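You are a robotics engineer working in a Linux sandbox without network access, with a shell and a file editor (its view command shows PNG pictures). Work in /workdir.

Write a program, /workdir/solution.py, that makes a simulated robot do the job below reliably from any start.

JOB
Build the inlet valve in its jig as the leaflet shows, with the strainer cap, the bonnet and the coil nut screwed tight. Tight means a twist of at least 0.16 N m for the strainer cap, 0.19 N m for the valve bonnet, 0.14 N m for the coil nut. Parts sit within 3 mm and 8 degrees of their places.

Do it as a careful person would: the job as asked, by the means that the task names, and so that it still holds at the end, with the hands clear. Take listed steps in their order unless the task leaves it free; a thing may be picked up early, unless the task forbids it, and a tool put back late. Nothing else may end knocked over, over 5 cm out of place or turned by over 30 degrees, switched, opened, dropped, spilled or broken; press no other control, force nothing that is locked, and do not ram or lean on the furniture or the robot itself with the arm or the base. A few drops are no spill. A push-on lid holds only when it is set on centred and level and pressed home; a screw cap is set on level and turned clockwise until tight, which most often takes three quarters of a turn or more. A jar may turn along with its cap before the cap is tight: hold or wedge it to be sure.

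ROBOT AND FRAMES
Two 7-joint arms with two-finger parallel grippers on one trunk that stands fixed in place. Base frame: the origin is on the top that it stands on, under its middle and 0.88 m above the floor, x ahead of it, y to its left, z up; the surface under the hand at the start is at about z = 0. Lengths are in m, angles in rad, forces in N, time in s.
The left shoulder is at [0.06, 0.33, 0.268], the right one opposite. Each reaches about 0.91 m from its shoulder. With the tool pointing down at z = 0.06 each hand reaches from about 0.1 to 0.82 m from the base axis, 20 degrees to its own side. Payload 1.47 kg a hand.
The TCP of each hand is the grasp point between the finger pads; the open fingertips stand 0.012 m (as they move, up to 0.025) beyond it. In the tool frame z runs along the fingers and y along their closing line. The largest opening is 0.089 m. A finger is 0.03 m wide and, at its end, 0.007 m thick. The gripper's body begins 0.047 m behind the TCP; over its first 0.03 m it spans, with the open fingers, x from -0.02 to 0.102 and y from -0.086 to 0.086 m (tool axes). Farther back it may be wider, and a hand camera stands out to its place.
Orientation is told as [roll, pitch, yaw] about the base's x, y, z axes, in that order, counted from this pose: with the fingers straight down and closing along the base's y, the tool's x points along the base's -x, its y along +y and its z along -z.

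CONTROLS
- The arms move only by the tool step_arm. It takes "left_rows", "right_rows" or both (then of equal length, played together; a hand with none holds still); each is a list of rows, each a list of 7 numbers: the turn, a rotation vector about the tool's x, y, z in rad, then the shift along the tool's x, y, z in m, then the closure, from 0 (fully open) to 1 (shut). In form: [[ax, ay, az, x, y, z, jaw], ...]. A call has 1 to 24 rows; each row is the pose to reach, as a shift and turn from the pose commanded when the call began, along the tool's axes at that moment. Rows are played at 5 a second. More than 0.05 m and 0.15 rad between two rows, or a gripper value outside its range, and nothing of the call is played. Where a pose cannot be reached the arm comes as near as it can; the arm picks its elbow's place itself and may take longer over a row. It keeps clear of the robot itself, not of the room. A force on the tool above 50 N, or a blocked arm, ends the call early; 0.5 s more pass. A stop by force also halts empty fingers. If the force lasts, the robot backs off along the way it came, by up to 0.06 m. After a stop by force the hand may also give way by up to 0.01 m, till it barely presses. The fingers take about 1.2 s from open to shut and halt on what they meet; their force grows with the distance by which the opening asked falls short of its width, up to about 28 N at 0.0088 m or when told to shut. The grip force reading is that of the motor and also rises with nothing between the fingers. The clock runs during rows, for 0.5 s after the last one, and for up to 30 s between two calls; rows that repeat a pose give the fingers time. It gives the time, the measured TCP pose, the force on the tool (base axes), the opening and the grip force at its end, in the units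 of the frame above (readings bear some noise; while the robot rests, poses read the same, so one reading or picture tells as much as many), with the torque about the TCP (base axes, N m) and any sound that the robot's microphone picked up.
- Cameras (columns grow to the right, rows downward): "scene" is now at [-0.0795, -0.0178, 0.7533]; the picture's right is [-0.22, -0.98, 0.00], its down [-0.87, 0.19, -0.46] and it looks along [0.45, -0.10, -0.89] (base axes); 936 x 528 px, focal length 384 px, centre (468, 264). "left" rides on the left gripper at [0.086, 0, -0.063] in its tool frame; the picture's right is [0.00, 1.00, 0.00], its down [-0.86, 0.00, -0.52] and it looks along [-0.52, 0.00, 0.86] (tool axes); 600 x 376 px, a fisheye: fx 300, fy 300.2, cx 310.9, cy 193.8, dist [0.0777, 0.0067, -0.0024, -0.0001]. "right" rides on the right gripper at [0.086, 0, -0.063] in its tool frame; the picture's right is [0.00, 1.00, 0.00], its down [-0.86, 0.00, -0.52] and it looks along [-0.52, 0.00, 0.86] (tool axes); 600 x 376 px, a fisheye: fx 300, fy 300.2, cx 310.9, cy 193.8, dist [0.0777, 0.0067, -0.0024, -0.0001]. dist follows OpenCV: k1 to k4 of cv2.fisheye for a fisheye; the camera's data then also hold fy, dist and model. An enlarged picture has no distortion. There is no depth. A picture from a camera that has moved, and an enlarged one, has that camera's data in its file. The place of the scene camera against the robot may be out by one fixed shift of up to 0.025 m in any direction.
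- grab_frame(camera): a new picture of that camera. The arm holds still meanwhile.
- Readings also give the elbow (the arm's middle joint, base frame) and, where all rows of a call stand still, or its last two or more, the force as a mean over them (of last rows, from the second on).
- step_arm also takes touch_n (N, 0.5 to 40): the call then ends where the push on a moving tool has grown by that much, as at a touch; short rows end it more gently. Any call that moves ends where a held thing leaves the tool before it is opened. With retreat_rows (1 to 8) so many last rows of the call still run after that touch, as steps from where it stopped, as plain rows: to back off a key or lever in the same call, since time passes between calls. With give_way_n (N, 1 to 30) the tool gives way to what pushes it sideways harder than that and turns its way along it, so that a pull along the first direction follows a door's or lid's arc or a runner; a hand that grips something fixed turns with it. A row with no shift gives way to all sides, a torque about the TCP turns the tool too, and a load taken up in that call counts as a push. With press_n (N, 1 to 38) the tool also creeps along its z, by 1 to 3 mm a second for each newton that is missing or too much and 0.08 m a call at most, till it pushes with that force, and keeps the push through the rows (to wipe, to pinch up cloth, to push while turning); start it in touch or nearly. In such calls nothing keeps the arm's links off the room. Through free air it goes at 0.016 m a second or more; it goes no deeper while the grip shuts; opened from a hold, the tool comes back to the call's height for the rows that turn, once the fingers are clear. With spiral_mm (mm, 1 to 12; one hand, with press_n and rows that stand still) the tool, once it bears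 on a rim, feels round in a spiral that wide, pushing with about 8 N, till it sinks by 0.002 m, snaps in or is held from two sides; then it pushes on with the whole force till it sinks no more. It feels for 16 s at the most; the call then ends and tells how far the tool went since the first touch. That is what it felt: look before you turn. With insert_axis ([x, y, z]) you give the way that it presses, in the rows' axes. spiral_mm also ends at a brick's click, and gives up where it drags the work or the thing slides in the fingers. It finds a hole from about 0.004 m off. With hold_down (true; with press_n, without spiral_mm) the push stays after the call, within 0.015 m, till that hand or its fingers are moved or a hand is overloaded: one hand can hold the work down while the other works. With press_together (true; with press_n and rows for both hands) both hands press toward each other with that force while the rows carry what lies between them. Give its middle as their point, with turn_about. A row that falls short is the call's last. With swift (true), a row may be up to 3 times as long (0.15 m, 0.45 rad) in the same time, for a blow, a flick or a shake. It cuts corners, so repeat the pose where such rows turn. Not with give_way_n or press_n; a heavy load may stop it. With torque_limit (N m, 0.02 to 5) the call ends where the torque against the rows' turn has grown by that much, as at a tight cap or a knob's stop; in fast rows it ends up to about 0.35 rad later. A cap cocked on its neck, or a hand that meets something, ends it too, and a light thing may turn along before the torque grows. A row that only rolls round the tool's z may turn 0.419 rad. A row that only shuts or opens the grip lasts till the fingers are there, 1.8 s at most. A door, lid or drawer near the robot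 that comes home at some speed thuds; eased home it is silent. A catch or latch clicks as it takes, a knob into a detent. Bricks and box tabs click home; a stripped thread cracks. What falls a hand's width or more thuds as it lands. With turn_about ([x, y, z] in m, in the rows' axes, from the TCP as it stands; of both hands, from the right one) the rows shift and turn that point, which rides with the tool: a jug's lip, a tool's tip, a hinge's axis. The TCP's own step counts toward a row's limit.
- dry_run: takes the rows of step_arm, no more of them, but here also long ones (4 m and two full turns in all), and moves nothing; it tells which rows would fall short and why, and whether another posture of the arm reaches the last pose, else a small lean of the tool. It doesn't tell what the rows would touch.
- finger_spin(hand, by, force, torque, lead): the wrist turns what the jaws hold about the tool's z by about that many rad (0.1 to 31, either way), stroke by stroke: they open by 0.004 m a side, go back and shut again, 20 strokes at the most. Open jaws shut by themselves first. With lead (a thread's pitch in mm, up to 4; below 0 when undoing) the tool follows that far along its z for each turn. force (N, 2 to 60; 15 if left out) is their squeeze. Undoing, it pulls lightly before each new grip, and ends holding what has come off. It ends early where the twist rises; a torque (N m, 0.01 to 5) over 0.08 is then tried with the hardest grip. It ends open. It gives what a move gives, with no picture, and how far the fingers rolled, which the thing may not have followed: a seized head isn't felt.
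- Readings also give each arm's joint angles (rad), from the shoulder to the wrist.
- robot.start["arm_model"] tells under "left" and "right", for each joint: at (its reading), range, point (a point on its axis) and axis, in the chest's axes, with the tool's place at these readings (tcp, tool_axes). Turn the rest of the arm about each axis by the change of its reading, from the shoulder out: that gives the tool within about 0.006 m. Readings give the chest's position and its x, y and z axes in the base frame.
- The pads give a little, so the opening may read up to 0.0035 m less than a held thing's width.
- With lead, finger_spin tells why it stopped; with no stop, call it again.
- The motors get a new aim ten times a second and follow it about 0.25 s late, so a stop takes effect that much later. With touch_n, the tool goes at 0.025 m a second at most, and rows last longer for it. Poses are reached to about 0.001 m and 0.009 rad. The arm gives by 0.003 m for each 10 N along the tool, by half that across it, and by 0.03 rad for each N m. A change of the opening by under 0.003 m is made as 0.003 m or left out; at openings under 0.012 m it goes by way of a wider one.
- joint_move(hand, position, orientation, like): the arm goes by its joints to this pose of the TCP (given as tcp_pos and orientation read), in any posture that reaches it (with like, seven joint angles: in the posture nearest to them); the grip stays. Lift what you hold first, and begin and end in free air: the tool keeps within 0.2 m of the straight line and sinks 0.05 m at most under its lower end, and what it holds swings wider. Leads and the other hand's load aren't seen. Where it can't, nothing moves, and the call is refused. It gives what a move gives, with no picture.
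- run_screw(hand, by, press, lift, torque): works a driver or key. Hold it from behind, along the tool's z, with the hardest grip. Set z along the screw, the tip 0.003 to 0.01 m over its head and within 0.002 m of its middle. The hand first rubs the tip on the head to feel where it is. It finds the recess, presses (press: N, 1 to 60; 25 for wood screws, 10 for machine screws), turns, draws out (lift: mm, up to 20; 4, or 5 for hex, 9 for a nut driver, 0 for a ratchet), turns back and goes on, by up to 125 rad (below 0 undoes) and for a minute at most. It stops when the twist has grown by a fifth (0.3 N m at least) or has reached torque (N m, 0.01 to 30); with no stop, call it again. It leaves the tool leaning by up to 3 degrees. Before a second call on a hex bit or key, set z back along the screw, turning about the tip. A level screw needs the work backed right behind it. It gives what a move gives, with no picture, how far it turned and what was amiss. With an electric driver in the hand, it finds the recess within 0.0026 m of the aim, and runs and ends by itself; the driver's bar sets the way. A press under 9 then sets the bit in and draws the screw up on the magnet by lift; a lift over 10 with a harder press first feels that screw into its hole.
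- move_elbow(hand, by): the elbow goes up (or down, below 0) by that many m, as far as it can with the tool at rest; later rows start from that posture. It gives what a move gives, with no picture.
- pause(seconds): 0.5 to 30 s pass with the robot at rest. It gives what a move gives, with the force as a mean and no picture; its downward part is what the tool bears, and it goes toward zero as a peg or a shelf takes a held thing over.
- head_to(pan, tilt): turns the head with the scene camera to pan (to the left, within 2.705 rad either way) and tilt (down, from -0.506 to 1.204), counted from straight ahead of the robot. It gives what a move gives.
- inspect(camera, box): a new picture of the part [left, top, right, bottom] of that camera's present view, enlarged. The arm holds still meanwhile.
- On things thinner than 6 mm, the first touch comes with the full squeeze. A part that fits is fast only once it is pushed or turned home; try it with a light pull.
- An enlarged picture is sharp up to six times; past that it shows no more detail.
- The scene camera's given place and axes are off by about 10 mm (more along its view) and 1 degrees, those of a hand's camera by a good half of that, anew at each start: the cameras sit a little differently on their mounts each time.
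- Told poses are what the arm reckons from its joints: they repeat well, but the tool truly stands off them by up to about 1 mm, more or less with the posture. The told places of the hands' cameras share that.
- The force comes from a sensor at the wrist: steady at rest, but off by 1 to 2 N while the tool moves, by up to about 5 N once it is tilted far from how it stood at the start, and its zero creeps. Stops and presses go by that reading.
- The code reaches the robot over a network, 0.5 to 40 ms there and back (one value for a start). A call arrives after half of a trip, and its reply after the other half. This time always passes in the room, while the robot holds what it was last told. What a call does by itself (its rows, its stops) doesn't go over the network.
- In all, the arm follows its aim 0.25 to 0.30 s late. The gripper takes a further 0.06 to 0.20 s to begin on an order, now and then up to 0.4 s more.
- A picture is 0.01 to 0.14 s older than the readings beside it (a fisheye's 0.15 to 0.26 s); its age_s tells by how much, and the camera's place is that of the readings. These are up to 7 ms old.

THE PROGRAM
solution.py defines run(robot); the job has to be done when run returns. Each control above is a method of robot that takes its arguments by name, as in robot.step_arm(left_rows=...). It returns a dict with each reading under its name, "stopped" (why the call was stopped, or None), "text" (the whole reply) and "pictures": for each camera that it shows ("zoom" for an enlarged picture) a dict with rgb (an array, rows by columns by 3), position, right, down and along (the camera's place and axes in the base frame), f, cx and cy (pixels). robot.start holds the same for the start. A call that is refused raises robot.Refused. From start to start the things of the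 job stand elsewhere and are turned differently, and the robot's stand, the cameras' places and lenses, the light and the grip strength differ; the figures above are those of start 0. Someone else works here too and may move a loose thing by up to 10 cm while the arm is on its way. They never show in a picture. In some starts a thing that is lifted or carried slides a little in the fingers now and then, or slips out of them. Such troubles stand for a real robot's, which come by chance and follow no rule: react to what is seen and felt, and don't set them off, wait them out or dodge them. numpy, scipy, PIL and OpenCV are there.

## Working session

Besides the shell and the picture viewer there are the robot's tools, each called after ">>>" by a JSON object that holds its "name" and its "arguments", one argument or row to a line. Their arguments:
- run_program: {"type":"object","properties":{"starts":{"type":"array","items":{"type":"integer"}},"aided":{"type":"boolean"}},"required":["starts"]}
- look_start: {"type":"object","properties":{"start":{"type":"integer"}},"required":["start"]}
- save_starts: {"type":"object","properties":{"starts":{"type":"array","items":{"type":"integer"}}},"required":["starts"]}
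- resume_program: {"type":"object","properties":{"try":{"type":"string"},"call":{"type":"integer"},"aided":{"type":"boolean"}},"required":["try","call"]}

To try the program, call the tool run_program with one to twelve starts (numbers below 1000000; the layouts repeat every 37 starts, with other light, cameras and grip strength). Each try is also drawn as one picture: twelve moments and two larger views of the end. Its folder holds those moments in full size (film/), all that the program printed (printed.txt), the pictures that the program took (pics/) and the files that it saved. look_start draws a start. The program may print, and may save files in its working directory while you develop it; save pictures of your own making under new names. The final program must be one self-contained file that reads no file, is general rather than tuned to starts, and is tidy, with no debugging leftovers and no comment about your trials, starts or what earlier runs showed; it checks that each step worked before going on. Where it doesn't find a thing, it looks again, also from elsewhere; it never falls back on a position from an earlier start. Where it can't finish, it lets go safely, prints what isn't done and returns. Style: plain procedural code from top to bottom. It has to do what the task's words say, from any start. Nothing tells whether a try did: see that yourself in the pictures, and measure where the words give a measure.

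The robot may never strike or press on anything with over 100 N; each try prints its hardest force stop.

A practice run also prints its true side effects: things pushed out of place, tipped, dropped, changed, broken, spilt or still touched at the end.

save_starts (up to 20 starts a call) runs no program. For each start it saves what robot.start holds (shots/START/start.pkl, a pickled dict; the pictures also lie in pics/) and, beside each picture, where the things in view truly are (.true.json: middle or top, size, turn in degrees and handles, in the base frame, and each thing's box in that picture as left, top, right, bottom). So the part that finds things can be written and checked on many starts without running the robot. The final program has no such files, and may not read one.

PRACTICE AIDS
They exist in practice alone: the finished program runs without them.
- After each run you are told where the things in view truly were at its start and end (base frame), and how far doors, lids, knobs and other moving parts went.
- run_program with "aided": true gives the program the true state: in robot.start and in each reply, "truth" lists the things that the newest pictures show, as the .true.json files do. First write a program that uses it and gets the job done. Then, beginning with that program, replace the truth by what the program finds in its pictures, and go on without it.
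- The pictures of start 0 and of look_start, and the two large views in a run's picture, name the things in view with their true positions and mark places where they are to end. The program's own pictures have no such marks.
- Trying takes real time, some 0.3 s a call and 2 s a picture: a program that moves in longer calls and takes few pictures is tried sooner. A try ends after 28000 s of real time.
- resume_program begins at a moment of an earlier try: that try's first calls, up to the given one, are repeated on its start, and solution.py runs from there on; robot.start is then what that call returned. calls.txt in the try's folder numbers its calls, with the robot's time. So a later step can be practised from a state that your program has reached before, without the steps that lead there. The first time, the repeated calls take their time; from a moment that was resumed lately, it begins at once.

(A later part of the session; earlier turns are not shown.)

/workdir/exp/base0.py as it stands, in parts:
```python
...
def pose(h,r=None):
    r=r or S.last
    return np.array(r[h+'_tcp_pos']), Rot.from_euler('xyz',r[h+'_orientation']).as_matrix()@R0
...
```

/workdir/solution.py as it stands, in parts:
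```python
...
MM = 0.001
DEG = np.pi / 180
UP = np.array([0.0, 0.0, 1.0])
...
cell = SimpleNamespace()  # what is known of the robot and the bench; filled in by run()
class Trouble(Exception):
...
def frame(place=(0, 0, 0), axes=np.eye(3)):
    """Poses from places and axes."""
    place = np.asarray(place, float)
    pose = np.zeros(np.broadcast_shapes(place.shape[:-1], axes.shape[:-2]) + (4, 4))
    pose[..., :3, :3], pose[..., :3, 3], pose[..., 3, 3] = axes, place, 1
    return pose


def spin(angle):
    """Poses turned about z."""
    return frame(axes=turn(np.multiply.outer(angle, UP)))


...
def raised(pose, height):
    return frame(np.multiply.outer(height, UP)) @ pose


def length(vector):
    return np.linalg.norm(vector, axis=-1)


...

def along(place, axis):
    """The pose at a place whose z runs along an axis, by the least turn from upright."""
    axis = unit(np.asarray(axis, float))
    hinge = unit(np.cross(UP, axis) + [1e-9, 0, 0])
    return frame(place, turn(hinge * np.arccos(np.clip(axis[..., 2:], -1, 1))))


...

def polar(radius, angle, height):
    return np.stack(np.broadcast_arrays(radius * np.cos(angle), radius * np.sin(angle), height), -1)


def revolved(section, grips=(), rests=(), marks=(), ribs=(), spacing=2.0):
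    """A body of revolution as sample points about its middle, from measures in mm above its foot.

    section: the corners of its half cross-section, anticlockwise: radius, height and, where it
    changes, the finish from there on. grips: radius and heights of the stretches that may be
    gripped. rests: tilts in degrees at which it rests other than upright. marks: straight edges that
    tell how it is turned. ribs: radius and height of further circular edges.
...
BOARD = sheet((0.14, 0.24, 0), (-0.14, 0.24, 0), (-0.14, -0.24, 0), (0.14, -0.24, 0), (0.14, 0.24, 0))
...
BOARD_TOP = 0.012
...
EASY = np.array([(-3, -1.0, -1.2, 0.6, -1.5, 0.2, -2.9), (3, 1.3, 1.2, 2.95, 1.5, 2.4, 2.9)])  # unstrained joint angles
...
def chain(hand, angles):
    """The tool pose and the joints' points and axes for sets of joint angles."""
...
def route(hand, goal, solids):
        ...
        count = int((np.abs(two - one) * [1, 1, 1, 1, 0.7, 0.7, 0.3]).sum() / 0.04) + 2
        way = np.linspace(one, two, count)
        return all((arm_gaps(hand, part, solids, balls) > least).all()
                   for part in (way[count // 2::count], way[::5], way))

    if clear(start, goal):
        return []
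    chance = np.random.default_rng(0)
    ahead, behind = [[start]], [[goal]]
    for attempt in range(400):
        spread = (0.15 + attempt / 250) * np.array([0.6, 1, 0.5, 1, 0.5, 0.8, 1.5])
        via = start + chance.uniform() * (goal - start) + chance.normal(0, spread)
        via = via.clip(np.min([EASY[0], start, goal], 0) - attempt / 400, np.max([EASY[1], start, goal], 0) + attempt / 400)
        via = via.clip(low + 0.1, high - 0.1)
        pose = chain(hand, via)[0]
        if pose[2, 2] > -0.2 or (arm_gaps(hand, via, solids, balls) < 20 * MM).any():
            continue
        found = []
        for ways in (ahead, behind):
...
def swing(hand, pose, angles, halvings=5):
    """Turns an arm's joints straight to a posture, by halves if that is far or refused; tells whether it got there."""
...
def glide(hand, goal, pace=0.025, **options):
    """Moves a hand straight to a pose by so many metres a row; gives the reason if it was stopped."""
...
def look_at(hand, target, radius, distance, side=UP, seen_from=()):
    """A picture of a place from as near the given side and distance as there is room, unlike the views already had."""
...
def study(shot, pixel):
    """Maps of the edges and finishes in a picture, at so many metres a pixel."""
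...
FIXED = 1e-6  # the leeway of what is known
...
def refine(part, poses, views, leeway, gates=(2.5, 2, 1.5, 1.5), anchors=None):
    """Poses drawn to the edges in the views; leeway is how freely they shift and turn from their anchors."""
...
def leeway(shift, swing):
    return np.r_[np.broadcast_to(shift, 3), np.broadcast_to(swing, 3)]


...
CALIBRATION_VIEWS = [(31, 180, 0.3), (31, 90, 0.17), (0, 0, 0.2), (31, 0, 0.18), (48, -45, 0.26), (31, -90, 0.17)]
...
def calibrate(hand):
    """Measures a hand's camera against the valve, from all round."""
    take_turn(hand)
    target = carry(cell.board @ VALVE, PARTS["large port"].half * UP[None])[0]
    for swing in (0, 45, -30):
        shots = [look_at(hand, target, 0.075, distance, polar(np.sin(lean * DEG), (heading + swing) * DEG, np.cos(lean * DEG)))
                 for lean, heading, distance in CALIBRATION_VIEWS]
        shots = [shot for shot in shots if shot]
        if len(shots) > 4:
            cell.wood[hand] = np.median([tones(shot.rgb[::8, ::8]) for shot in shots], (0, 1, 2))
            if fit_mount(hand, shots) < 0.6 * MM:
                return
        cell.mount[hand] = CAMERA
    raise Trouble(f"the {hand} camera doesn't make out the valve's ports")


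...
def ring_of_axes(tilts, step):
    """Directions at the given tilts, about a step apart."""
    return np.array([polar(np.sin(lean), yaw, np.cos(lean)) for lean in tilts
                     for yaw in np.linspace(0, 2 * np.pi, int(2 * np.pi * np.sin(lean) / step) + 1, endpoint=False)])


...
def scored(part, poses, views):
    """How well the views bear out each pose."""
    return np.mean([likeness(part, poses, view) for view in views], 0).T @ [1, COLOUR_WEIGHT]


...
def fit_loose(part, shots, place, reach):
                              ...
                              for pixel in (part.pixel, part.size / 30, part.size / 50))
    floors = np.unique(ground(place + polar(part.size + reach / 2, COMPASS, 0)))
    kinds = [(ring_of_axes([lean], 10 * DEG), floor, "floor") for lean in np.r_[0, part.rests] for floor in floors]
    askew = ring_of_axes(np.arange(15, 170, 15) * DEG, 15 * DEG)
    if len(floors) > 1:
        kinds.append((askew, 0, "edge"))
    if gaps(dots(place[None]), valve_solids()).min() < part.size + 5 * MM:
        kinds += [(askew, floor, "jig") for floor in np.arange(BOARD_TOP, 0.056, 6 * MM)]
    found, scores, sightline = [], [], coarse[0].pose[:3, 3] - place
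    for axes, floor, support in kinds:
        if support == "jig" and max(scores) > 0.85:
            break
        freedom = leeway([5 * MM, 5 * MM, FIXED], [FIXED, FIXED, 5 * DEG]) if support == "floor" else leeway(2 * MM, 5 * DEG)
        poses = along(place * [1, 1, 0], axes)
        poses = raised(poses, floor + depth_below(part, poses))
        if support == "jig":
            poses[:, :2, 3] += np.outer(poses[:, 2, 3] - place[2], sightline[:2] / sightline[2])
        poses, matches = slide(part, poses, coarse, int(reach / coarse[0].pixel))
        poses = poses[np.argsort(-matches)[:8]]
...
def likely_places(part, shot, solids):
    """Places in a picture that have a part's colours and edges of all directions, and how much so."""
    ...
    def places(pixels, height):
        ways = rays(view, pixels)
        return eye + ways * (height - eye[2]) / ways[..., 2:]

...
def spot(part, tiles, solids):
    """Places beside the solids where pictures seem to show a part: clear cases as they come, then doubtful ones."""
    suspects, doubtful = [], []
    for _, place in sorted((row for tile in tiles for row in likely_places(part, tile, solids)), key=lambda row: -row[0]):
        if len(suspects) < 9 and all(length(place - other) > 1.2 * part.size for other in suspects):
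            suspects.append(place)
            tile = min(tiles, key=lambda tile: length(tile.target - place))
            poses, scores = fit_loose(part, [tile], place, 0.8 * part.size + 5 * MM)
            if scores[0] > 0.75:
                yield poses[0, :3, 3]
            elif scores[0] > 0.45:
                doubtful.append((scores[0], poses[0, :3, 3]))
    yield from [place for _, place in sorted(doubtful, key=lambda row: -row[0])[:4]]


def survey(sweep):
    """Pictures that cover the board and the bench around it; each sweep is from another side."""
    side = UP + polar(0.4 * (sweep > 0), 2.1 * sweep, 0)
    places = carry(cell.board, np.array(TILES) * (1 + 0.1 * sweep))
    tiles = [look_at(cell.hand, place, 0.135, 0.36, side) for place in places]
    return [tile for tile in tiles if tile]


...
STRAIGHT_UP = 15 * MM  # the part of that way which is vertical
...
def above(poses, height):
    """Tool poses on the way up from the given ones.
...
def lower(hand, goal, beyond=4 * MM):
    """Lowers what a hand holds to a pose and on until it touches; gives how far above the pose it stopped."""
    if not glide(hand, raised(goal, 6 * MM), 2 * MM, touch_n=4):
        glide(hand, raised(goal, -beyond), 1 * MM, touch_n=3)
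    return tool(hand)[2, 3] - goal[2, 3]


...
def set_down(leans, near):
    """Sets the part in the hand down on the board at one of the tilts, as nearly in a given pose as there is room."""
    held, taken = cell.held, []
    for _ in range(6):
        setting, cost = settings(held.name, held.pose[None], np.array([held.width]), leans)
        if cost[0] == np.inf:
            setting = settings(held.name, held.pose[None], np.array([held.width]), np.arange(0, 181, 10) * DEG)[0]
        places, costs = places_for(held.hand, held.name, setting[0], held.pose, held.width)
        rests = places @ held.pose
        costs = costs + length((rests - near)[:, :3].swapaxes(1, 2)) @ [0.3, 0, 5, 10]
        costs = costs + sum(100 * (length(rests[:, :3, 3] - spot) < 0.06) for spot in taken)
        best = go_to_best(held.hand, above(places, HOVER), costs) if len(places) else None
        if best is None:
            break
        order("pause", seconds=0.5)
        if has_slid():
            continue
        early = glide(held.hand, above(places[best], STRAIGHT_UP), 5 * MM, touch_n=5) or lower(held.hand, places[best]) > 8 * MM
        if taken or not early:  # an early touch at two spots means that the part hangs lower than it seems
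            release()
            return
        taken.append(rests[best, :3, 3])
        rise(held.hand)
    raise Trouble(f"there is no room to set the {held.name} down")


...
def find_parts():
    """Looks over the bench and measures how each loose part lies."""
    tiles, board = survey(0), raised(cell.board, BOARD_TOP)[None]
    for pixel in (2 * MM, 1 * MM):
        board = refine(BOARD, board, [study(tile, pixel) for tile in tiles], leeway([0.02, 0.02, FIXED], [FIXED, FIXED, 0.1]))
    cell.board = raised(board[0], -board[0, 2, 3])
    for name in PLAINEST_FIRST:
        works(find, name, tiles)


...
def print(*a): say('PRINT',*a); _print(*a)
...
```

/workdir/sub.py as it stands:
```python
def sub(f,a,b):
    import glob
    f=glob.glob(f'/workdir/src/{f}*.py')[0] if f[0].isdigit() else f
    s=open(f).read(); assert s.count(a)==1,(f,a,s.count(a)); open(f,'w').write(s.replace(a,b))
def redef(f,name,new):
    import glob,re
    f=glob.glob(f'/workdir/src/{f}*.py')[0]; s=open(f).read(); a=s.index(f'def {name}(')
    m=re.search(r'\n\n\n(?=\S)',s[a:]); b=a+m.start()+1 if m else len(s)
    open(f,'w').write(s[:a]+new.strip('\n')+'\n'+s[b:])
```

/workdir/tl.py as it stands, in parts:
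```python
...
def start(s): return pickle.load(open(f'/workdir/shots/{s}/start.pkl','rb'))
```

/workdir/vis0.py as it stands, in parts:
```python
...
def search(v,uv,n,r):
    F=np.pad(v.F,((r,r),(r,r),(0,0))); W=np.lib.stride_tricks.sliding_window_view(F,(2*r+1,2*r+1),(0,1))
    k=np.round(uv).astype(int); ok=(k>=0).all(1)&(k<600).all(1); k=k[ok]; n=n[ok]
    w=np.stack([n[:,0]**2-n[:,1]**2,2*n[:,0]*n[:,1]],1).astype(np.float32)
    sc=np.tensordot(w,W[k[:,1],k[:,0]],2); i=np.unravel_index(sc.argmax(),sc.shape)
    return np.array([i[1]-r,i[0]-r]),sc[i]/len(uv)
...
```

>>> {"name": "resume_program", "arguments": {
  "try": "039_start1210",
  "call": 583,
  "aided": true
}}

```text
start 1210: the program ran to its end; ended at 1451 s after 33 calls; force stops 0; side effects: none; picture: runs/044_start1210/film.png
truly, at the start (base frame, m): mesh strainer middle [0.334, -0.106, 0.03], turned -128.0 degrees; valve diaphragm middle [0.175, 0.082, 0.022], turned 163.0 degrees; valve plunger middle [0.139, -0.252, 0.006], turned 91.0 degrees; plunger spring middle [0.179, -0.127, 0.02], turned 53.0 degrees; solenoid coil middle [0.379, -0.272, 0.03], turned 143.0 degrees; strainer cap middle [0.316, 0.029, 0.024], turned -84.0 degrees; valve bonnet middle [0.443, 0.08, 0.023], turned 9.0 degrees; coil nut middle [0.22, -0.345, 0.019], turned -14.0 degrees; humidity dial middle [0.315, -0.485, 0.348], turned to 0.0 degrees (shut 0.0, open 270.0); blower switch middle [0.314, -0.525, 0.246], turned to 0.0 degrees (shut 0.0, open 70.0); humidifier door middle [0.268, -0.789, 0.297], turned to 0.1 degrees (shut 0.0, open 112.0); power switch middle [0.314, -0.445, 0.246], turned to 0.0 degrees (shut 0.0, open 70.0); valve leaflet middle [0.622, -0.137, 0.133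], turned -98.0 degrees; old pad frame middle [0.338, -0.79, 0.269], turned -90.0 degrees; water valve lever middle [0.206, -0.475, 0.065], turned to 0.0 degrees (shut 0.0, open 90.0); valve kit board middle [0.3, -0.12, 0.015], turned -90.0 degrees
truly, at the end (base frame, m): solenoid coil middle [0.269, -0.148, 0.08], turned -90.0 degrees; strainer cap middle [0.265, -0.08, 0.052], turned -84.0 degrees; valve bonnet middle [0.265, -0.148, 0.076], turned 35.0 degrees; coil nut middle [0.265, -0.148, 0.106], turned 28.0 degrees; inlet valve body middle [0.265, -0.119, 0.03], turned -90.0 degrees; valve kit board middle [0.3, -0.12, 0.015], turned -90.0 degrees; power switch middle [0.314, -0.445, 0.246], turned to 0.0 degrees (shut 0.0, open 70.0); humidity dial middle [0.315, -0.485, 0.348], turned to 0.0 degrees (shut 0.0, open 270.0); water valve lever middle [0.206, -0.475, 0.065], turned to 0.0 degrees (shut 0.0, open 90.0); valve leaflet middle [0.622, -0.137, 0.133], turned -98.0 degrees; blower switch middle [0.314, -0.525, 0.246], turned to 0.0 degrees (shut 0.0, open 70.0)
truly, parts that move: humidity dial turns from 0 (shut) to 270 (open) degrees: 0 at the start, 0 to 0 on the way, 0 at the end; blower switch turns from 0 (shut) to 70 (open) degrees: 0 at the start, 0 to 0 on the way, 0 at the end; humidifier door turns from 0 (shut) to 112 (open) degrees: 0.1 at the start, 0.1 to 0.1 on the way, 0.1 at the end; power switch turns from 0 (shut) to 70 (open) degrees: 0 at the start, 0 to 0 on the way, 0 at the end; water valve lever turns from 0 (shut) to 90 (open) degrees: 0 at the start, 0 to 0 on the way, 0 at the end
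offset 1.3 288 h 12.1 -> 12.1 [ 0.7 -1.9] [ 0.8 -2.3] tilt 0.2 F [-0.8, 1.0, 7.1]
accepted True
[]
real 234 cpu 5 MB 243
```

>>> {"name": "resume_program", "arguments": {
  "try": "039_start1210",
  "call": 583,
  "aided": true
}}

```text
start 1210: the program ran to its end; ended at 1442 s after 33 calls; force stops 0; side effects: none; picture: runs/045_start1210/film.png
truly, at the start (base frame, m): mesh strainer middle [0.334, -0.106, 0.03], turned -128.0 degrees; valve diaphragm middle [0.175, 0.082, 0.022], turned 163.0 degrees; valve plunger middle [0.139, -0.252, 0.006], turned 91.0 degrees; plunger spring middle [0.179, -0.127, 0.02], turned 53.0 degrees; solenoid coil middle [0.379, -0.272, 0.03], turned 143.0 degrees; strainer cap middle [0.316, 0.029, 0.024], turned -84.0 degrees; valve bonnet middle [0.443, 0.08, 0.023], turned 9.0 degrees; coil nut middle [0.22, -0.345, 0.019], turned -14.0 degrees; humidity dial middle [0.315, -0.485, 0.348], turned to 0.0 degrees (shut 0.0, open 270.0); blower switch middle [0.314, -0.525, 0.246], turned to 0.0 degrees (shut 0.0, open 70.0); humidifier door middle [0.268, -0.789, 0.297], turned to 0.1 degrees (shut 0.0, open 112.0); power switch middle [0.314, -0.445, 0.246], turned to 0.0 degrees (shut 0.0, open 70.0); valve leaflet middle [0.622, -0.137, 0.133], turned -98.0 degrees; old pad frame middle [0.338, -0.79, 0.269], turned -90.0 degrees; water valve lever middle [0.206, -0.475, 0.065], turned to 0.0 degrees (shut 0.0, open 90.0); valve kit board middle [0.3, -0.12, 0.015], turned -90.0 degrees
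truly, at the end (base frame, m): solenoid coil middle [0.269, -0.148, 0.08], turned -90.0 degrees; strainer cap middle [0.265, -0.08, 0.052], turned -84.0 degrees; valve bonnet middle [0.265, -0.148, 0.076], turned 35.0 degrees; coil nut middle [0.265, -0.148, 0.106], turned 120.0 degrees; inlet valve body middle [0.265, -0.119, 0.03], turned -90.0 degrees; valve kit board middle [0.3, -0.12, 0.015], turned -90.0 degrees; power switch middle [0.314, -0.445, 0.246], turned to 0.0 degrees (shut 0.0, open 70.0); humidity dial middle [0.315, -0.485, 0.348], turned to 0.0 degrees (shut 0.0, open 270.0); water valve lever middle [0.206, -0.475, 0.065], turned to 0.0 degrees (shut 0.0, open 90.0); valve leaflet middle [0.622, -0.137, 0.133], turned -98.0 degrees; blower switch middle [0.314, -0.525, 0.246], turned to 0.0 degrees (shut 0.0, open 70.0)
truly, parts that move: humidity dial turns from 0 (shut) to 270 (open) degrees: 0 at the start, 0 to 0 on the way, 0 at the end; blower switch turns from 0 (shut) to 70 (open) degrees: 0 at the start, 0 to 0 on the way, 0 at the end; humidifier door turns from 0 (shut) to 112 (open) degrees: 0.1 at the start, 0.1 to 0.1 on the way, 0.1 at the end; power switch turns from 0 (shut) to 70 (open) degrees: 0 at the start, 0 to 0 on the way, 0 at the end; water valve lever turns from 0 (shut) to 90 (open) degrees: 0 at the start, 0 to 0 on the way, 0 at the end
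offset 1.0 338 h 10.3 -> 7.3 [-0.2 -0.5] [-0.1 -0.6] tilt 0.0 F [-1.1, 0.5, 7.9]
accepted True
[]
real 225 cpu 5 MB 242
```

```bash
cd /workdir; grep -n "CHAMFER" src/*.py; ls runs | tail -8; awk 'length>120 {print FILENAME":"FNR": "$0}' src/*.py; python3 -m pyflakes --version; python3 -m pycodestyle --version; python3 -m flake8 --version; df -h /workdir | tail -1
```

```text
src/80_assembly.py:19:CHAMFER = 9.3 * MM  # any higher it stands on the chamfer, and is pressed gently till it finds the middle
src/80_assembly.py:135:                if height > CHAMFER:
039_start1213
039_start1218
040_start1210
041_start1210
042_start1210
043_start1210
044_start1210
045_start1210
src/20_parts.py:55:         grips=(np.reshape(grips, (-1, 3)) - [0, half, half]) * MM, rests=np.array(rests) * DEG, marks=len(edges) - plain,
src/40_arm.py:130:         via = via.clip(np.min([EASY[0], start, goal], 0) - attempt / 400, np.max([EASY[1], start, goal], 0) + attempt / 400)
src/40_arm.py:185:         if vias is not None and all(swing(hand, chain(hand, via)[0], via) for via in vias) and swing(hand, pose, angles):
src/55_bench.py:12:     poses = np.concatenate([frame(place + lift * UP) @ spin(np.arange(-30, 31, 2) * DEG) for lift in (-slack, 0, slack)])
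src/55_bench.py:73:         shots = [look_at(hand, target, 0.075, distance, polar(np.sin(lean * DEG), (heading + swing) * DEG, np.cos(lean * DEG)))
src/60_search.py:40:     return np.array([ring[scored(marks, ring, views).argmax()] for ring in both[:, None] @ spin(np.arange(120) * 3 * DEG)])
src/60_search.py:76:         freedom = leeway([5 * MM, 5 * MM, FIXED], [FIXED, FIXED, 5 * DEG]) if support == "floor" else leeway(2 * MM, 5 * DEG)
src/60_search.py:134:     for _, place in sorted((row for tile in tiles for row in likely_places(part, tile, solids)), key=lambda row: -row[0]):
src/70_handling.py:340:         early = glide(held.hand, above(places[best], STRAIGHT_UP), 5 * MM, touch_n=5) or lower(held.hand, places[best]) > 8 * MM
src/80_assembly.py:112:     """Brings the part in the hand beside its seat, looks at the seat and lowers the part into it, or onto its thread."""
src/80_assembly.py:307:         board = refine(BOARD, board, [study(tile, pixel) for tile in tiles], leeway([0.02, 0.02, FIXED], [FIXED, FIXED, 0.1]))
/dev/vda        252G  8.4G   73G  11% /
python3.13: No module named pyflakes
python3.13: No module named pycodestyle
python3.13: No module named flake8
```

```bash
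cd /workdir; cat > e2.py <<'EOF'
from sub import *
sub('20','''        grips=(np.reshape(grips, (-1, 3)) - [0, half, half]) * MM, rests=np.array(rests) * DEG, marks=len(edges) - plain,
        size=size * MM, pixel''','''        grips=(np.reshape(grips, (-1, 3)) - [0, half, half]) * MM, rests=np.array(rests) * DEG,
        marks=len(edges) - plain, size=size * MM, pixel''')
sub('40','''    ahead, behind = [[start]], [[goal]]
''','''    ahead, behind = [[start]], [[goal]]
    lowest, highest = np.min([EASY[0], start, goal], 0), np.max([EASY[1], start, goal], 0)
''')
sub('40','''        via = via.clip(np.min([EASY[0], start, goal], 0) - attempt / 400, np.max([EASY[1], start, goal], 0) + attempt / 400)
        via = via.clip(low + 0.1, high - 0.1)
''','''        via = via.clip(lowest - attempt / 400, highest + attempt / 400).clip(low + 0.1, high - 0.1)
''')
sub('40','''        if vias is not None and all(swing(hand, chain(hand, via)[0], via) for via in vias) and swing(hand, pose, angles):
            return True
''','''        passed = vias is not None and all(swing(hand, chain(hand, via)[0], via) for via in vias)
        if passed and swing(hand, pose, angles):
            return True
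''')
sub('55','''    poses = np.concatenate([frame(place + lift * UP) @ spin(np.arange(-30, 31, 2) * DEG) for lift in (-slack, 0, slack)])
''','''    turns = spin(np.arange(-30, 31, 2) * DEG)
    poses = np.concatenate([frame(place + lift * UP) @ turns for lift in (-slack, 0, slack)])
''')
sub('55','''    for swing in (0, 45, -30):
        shots = [look_at(hand, target, 0.075, distance, polar(np.sin(lean * DEG), (heading + swing) * DEG, np.cos(lean * DEG)))
                 for lean, heading, distance in CALIBRATION_VIEWS]
''','''    for aside in (0, 45, -30):
        shots = [look_at(hand, target, 0.075, distance, direction(lean * DEG, (heading + aside) * DEG))
                 for lean, heading, distance in CALIBRATION_VIEWS]
''')
sub('20','''def polar(radius, angle, height):
    return np.stack(np.broadcast_arrays(radius * np.cos(angle), radius * np.sin(angle), height), -1)


''','')
sub('10','''def along(place, axis):''','''def polar(radius, angle, height):
    return np.stack(np.broadcast_arrays(radius * np.cos(angle), radius * np.sin(angle), height), -1)


def direction(lean, heading):
    """The direction that leans by an angle from straight up towards a heading."""
    return polar(np.sin(lean), heading, np.cos(lean))


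def along(place, axis):''')
sub('60','''polar(np.sin(lean), yaw, np.cos(lean)) for lean''','''direction(lean, yaw) for lean''')
sub('60','''    return np.array([ring[scored(marks, ring, views).argmax()] for ring in both[:, None] @ spin(np.arange(120) * 3 * DEG)])
''','''    rings = both[:, None] @ spin(np.arange(120) * 3 * DEG)
    return np.array([ring[scored(marks, ring, views).argmax()] for ring in rings])
''')
sub('60','''        freedom = leeway([5 * MM, 5 * MM, FIXED], [FIXED, FIXED, 5 * DEG]) if support == "floor" else leeway(2 * MM, 5 * DEG)
''','''        freedom = flat if support == "floor" else leeway(2 * MM, 5 * DEG)
''')
sub('60','''    found, scores, sightline = [], [], coarse[0].pose[:3, 3] - place
''','''    found, scores, sightline = [], [], coarse[0].pose[:3, 3] - place
    flat = leeway([5 * MM, 5 * MM, FIXED], [FIXED, FIXED, 5 * DEG])
''')
sub('60','''    suspects, doubtful = [], []
    for _, place in sorted((row for tile in tiles for row in likely_places(part, tile, solids)), key=lambda row: -row[0]):
''','''    suspects, doubtful = [], []
    likely = [row for tile in tiles for row in likely_places(part, tile, solids)]
    for _, place in sorted(likely, key=lambda row: -row[0]):
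''')
sub('70','''        early = glide(held.hand, above(places[best], STRAIGHT_UP), 5 * MM, touch_n=5) or lower(held.hand, places[best]) > 8 * MM
''','''        early = glide(held.hand, above(places[best], STRAIGHT_UP), 5 * MM, touch_n=5)
        early = early or lower(held.hand, places[best]) > 8 * MM
''')
sub('80','''"""Brings the part in the hand beside its seat, looks at the seat and lowers the part into it, or onto its thread."""''',
'''"""Brings the part in the hand beside its seat, looks there and lowers the part into it, or onto its thread."""''')
sub('80','''    tiles, board = survey(0), raised(cell.board, BOARD_TOP)[None]
    for pixel in (2 * MM, 1 * MM):
        board = refine(BOARD, board, [study(tile, pixel) for tile in tiles], leeway([0.02, 0.02, FIXED], [FIXED, FIXED, 0.1]))
''','''    tiles, board = survey(0), raised(cell.board, BOARD_TOP)[None]
    flat = leeway([0.02, 0.02, FIXED], [FIXED, FIXED, 0.1])
    for pixel in (2 * MM, 1 * MM):
        board = refine(BOARD, board, [study(tile, pixel) for tile in tiles], flat)
''')
EOF
python3 e2.py
cat > build.py <<'EOF'
import sys,glob
s='\n\n\n'.join(open(f).read().strip('\n') for f in sorted(glob.glob('/workdir/src/*.py')))+'\n'
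for f in sys.argv[1:]: s+='\n'+open(f).read()
open('/workdir/solution.py','w').write(s.rstrip()+'\n')
EOF
python3 build.py; awk 'length>120 {print FNR": "$0}' solution.py; wc solution.py
cat > lint.py <<'EOF'
import ast,builtins,re,symtable
src=open('/workdir/solution.py').read(); t=ast.parse(src)
top=set()
for n in t.body:
    if isinstance(n,(ast.FunctionDef,ast.ClassDef)):
        if n.name in top: print('dup',n.name)
        top.add(n.name)
    elif isinstance(n,ast.Assign): top|={x.id for tg in n.targets for x in ast.walk(tg) if isinstance(x,ast.Name)}
    elif isinstance(n,(ast.Import,ast.ImportFrom)): top|={a.asname or a.name for a in n.names}
loads=[x.id for x in ast.walk(t) if isinstance(x,ast.Name) and isinstance(x.ctx,ast.Load)]
print('unused top',[n for n in top if n not in loads])
def walk(tb,path):
    for s in tb.get_symbols():
        n=s.get_name()
        if s.is_global() and n not in top and not hasattr(builtins,n): print('undefined',path,n)
        if tb.get_type()=='function' and s.is_local() and n in top: print('shadows',path,n)
    for c in tb.get_children(): walk(c,path+[c.get_name()])
walk(symtable.symtable(src,'s','exec'),[])
for f in ast.walk(t):
    if isinstance(f,ast.FunctionDef):
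        st={x.id for x in ast.walk(f) if isinstance(x,ast.Name) and isinstance(x.ctx,ast.Store)}|{a.arg for a in f.args.args}
        ld={x.id for x in ast.walk(f) if isinstance(x,ast.Name) and isinstance(x.ctx,ast.Load)}
        u=st-ld-{'_'}
        if u: print('unused local',f.name,u)
print('3 blank',[src[:m.start()].count('\n') for m in re.finditer(r'\n{4,}',src)])
EOF
python3 lint.py; python3 -c "import solution"
```

```text
 1851 12116 91376 solution.py
unused top ['run']
undefined [] y
undefined [] x
undefined [] z
undefined [] finish
undefined [] side
undefined [] to_x
undefined [] to_y
undefined [] start
undefined [] height
undefined [] angle
undefined [] angles
undefined [] heights
shadows ['between'] shares
shadows ['fingertip'] opening
shadows ['finger_balls'] opening
shadows ['hand_balls'] opening
shadows ['padded_hand'] opening
shadows ['slide'] moves
shadows ['refine'] leeway
shadows ['leeway'] swing
shadows ['set_down', 'genexpr'] spot
3 blank []
```

```bash
cd /workdir; cat > e3.py <<'EOF'
from sub import *
import re,glob
def rename(f,fn,a,b):
    p=glob.glob(f'/workdir/src/{f}*.py')[0]; s=open(p).read(); i=s.index(f'def {fn}(')
    m=re.search(r'\n\n\n(?=\S)',s[i:]); j=i+m.start() if m else len(s)
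    head=len(f'def {fn}(')
    open(p,'w').write(s[:i+head]+re.sub(rf'\b{a}\b',b,s[i+head:j])+s[j:])
rename('10','between','shares','fractions')
for fn in ('fingertip','finger_balls','hand_balls','padded_hand'): rename('30',fn,'opening','width')
rename('52','slide','moves','offsets')
rename('52','refine','leeway','freedom')
rename('52','leeway','swing','angle')
sub('70','''length(rests[:, :3, 3] - spot) < 0.06) for spot in taken)''','''length(rests[:, :3, 3] - place) < 0.06) for place in taken)''')
sub('52','''def leeway(shift, angle):
''','''def leeway(shift, angle):
    """The freedom of a fit: along and about each axis, or all alike."""
''')
EOF
python3 e3.py; python3 build.py; python3 lint.py | grep -v "undefined \[\]"; awk 'length>120 {print FNR": "$0}' solution.py; python3 -c "import solution"; for f in src/*.py; do diff src_ctx9/$(basename $f) $f | grep '^>' ; done | cut -c1-140; cp solution.py final_a.py
```

```text
unused top ['run']
3 blank []
> def polar(radius, angle, height):
>     return np.stack(np.broadcast_arrays(radius * np.cos(angle), radius * np.sin(angle), height), -1)
> 
> 
> def direction(lean, heading):
>     """The direction that leans by an angle from straight up towards a heading."""
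>     return polar(np.sin(lean), heading, np.cos(lean))
> 
> 
> def between(start, end, fractions):
>     return start @ nudge(np.multiply.outer(fractions, np.r_[step[:3, 3], turn_vector(step[:3, :3])]))
>         grips=(np.reshape(grips, (-1, 3)) - [0, half, half]) * MM, rests=np.array(rests) * DEG,
>         marks=len(edges) - plain, size=size * MM, pixel=size * MM / (28 if len(ribs) else 15))
> def fingertip(width):
>     return np.sqrt(0.055 ** 2 - (width / 2 - 0.0089) ** 2) - 0.0296
> def finger_balls(width):
>     return np.array([(x * MM, side * (width / 2 + out * MM), fingertip(width) - back * MM, 0)
> def hand_balls(width):
>     y, z = width / 2 / MM, fingertip(width) / MM
> def padded_hand(width):
>     return np.r_[finger_balls(width)[::4] + [0, 0, 0, 6 * MM], hand_balls(width)]
>     lowest, highest = np.min([EASY[0], start, goal], 0), np.max([EASY[1], start, goal], 0)
>         via = via.clip(lowest - attempt / 400, highest + attempt / 400).clip(low + 0.1, high - 0.1)
>         passed = vias is not None and all(swing(hand, chain(hand, via)[0], via) for via in vias)
>         if passed and swing(hand, pose, angles):
>         offsets = (project(view, middle + shifts) - project(view, middle)).round().astype(int)
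>         most = np.abs(offsets).max()
>         matches = matches + match_maps(part, poses, view, most)[:, offsets[:, 1] + most, offsets[:, 0] + most]
> def refine(part, poses, views, freedom, gates=(2.5, 2, 1.5, 1.5), anchors=None):
>     """Poses drawn to the edges in the views; freedom is how freely they shift and turn from their anchors."""
>         normal, pull = np.diag(1 / freedom ** 2), back / freedom ** 2
> def leeway(shift, angle):
>     """The freedom of a fit: along and about each axis, or all alike."""
>     return np.r_[np.broadcast_to(shift, 3), np.broadcast_to(angle, 3)]
>     turns = spin(np.arange(-30, 31, 2) * DEG)
>     poses = np.concatenate([frame(place + lift * UP) @ turns for lift in (-slack, 0, slack)])
>     for aside in (0, 45, -30):
>         shots = [look_at(hand, target, 0.075, distance, direction(lean * DEG, (heading + aside) * DEG))
>     return np.array([direction(lean, yaw) for lean in tilts
>     rings = both[:, None] @ spin(np.arange(120) * 3 * DEG)
>     return np.array([ring[scored(marks, ring, views).argmax()] for ring in rings])
>     flat = leeway([5 * MM, 5 * MM, FIXED], [FIXED, FIXED, 5 * DEG])
>         freedom = flat if support == "floor" else leeway(2 * MM, 5 * DEG)
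>     likely = [row for tile in tiles for row in likely_places(part, tile, solids)]
>     for _, place in sorted(likely, key=lambda row: -row[0]):
>         costs = costs + sum(100 * (length(rests[:, :3, 3] - place) < 0.06) for place in taken)
>         early = glide(held.hand, above(places[best], STRAIGHT_UP), 5 * MM, touch_n=5)
>         early = early or lower(held.hand, places[best]) > 8 * MM
> CHAMFER = 9.3 * MM  # any higher it stands on the chamfer, and is pressed gently till it finds the middle
>     """Brings the part in the hand beside its seat, looks there and lowers the part into it, or onto its thread."""
>                 if height > CHAMFER:
>                     play(hand, np.array([cell.aim[hand]] * 10), press_n=7, give_way_n=1.5)
>     flat = leeway([0.02, 0.02, FIXED], [FIXED, FIXED, 0.1])
>         board = refine(BOARD, board, [study(tile, pixel) for tile in tiles], flat)
```

```bash
cd /workdir; grep -n "anchors" solution.py; cat > e4.py <<'EOF'
from sub import *
sub('52','''def refine(part, poses, views, freedom, gates=(2.5, 2, 1.5, 1.5), anchors=None):
    """Poses drawn to the edges in the views; freedom is how freely they shift and turn from their anchors."""
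    anchors = poses if anchors is None else anchors
''','''def refine(part, poses, views, freedom, gates=(2.5, 2, 1.5, 1.5)):
    """Poses drawn to the edges in the views; freedom is how far they may readily shift and turn from where they are."""
    anchors = poses
''')
EOF
python3 e4.py; python3 build.py; awk 'length>120 {print FNR": "$0}' solution.py; grep -n "refine(" solution.py | cut -c1-150; python3 -c "import solution"; cp solution.py final_a.py
```

```text
851:def refine(part, poses, views, freedom, gates=(2.5, 2, 1.5, 1.5), anchors=None):
852:    """Poses drawn to the edges in the views; freedom is how freely they shift and turn from their anchors."""
853:    anchors = poses if anchors is None else anchors
856:        back = np.c_[anchors[:, :3, 3] - places, turn_vector(anchors[:, :3, :3] @ np.swapaxes(axes, 1, 2))]
851:def refine(part, poses, views, freedom, gates=(2.5, 2, 1.5, 1.5)):
905:        poses = refine(thing, poses, [view], leeway([0.02, 0.02, 0.7 * slack], [FIXED, FIXED, 0.1]))
947:                found.append(refine(PARTS[name], poses[[matches.argmax()]], [view], leeway(5 * pixel, 0.5 * DEG))[0])
1032:    return refine(part, poses, views, freedom, (1.5, 1.5))
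1067:        poses = np.r_[refine(part, poses, coarse, freedom), slide(part, poses, middling, 6)[0]]
1069:            poses = refine(part, turned_to_marks(part, poses, views), views, freedom)
1383:    poses = refine(part, poses, views, leeway([3 * MM, 3 * MM, FIXED], [FIXED, FIXED, 2 * DEG]))
1408:        stayed = refine(part, stayed, views, leeway([0.1 * MM, FIXED, 0.1 * MM], [FIXED, 0.2 * DEG, FIXED]), (1.5,))
1409:        moved = refine(part, moved, views, leeway([1 * MM, FIXED, 2 * MM], [FIXED, 5 * DEG, FIXED]))
1693:    poses = refine(part, poses, views, leeway(1 * MM, [1 * DEG, 1 * DEG, 3 * DEG]))
1695:    poses = refine(part, poses, views, leeway(1 * MM, [1 * DEG, 1 * DEG, 3 * DEG]))
1831:        board = refine(BOARD, board, [study(tile, pixel) for tile in tiles], flat)
```

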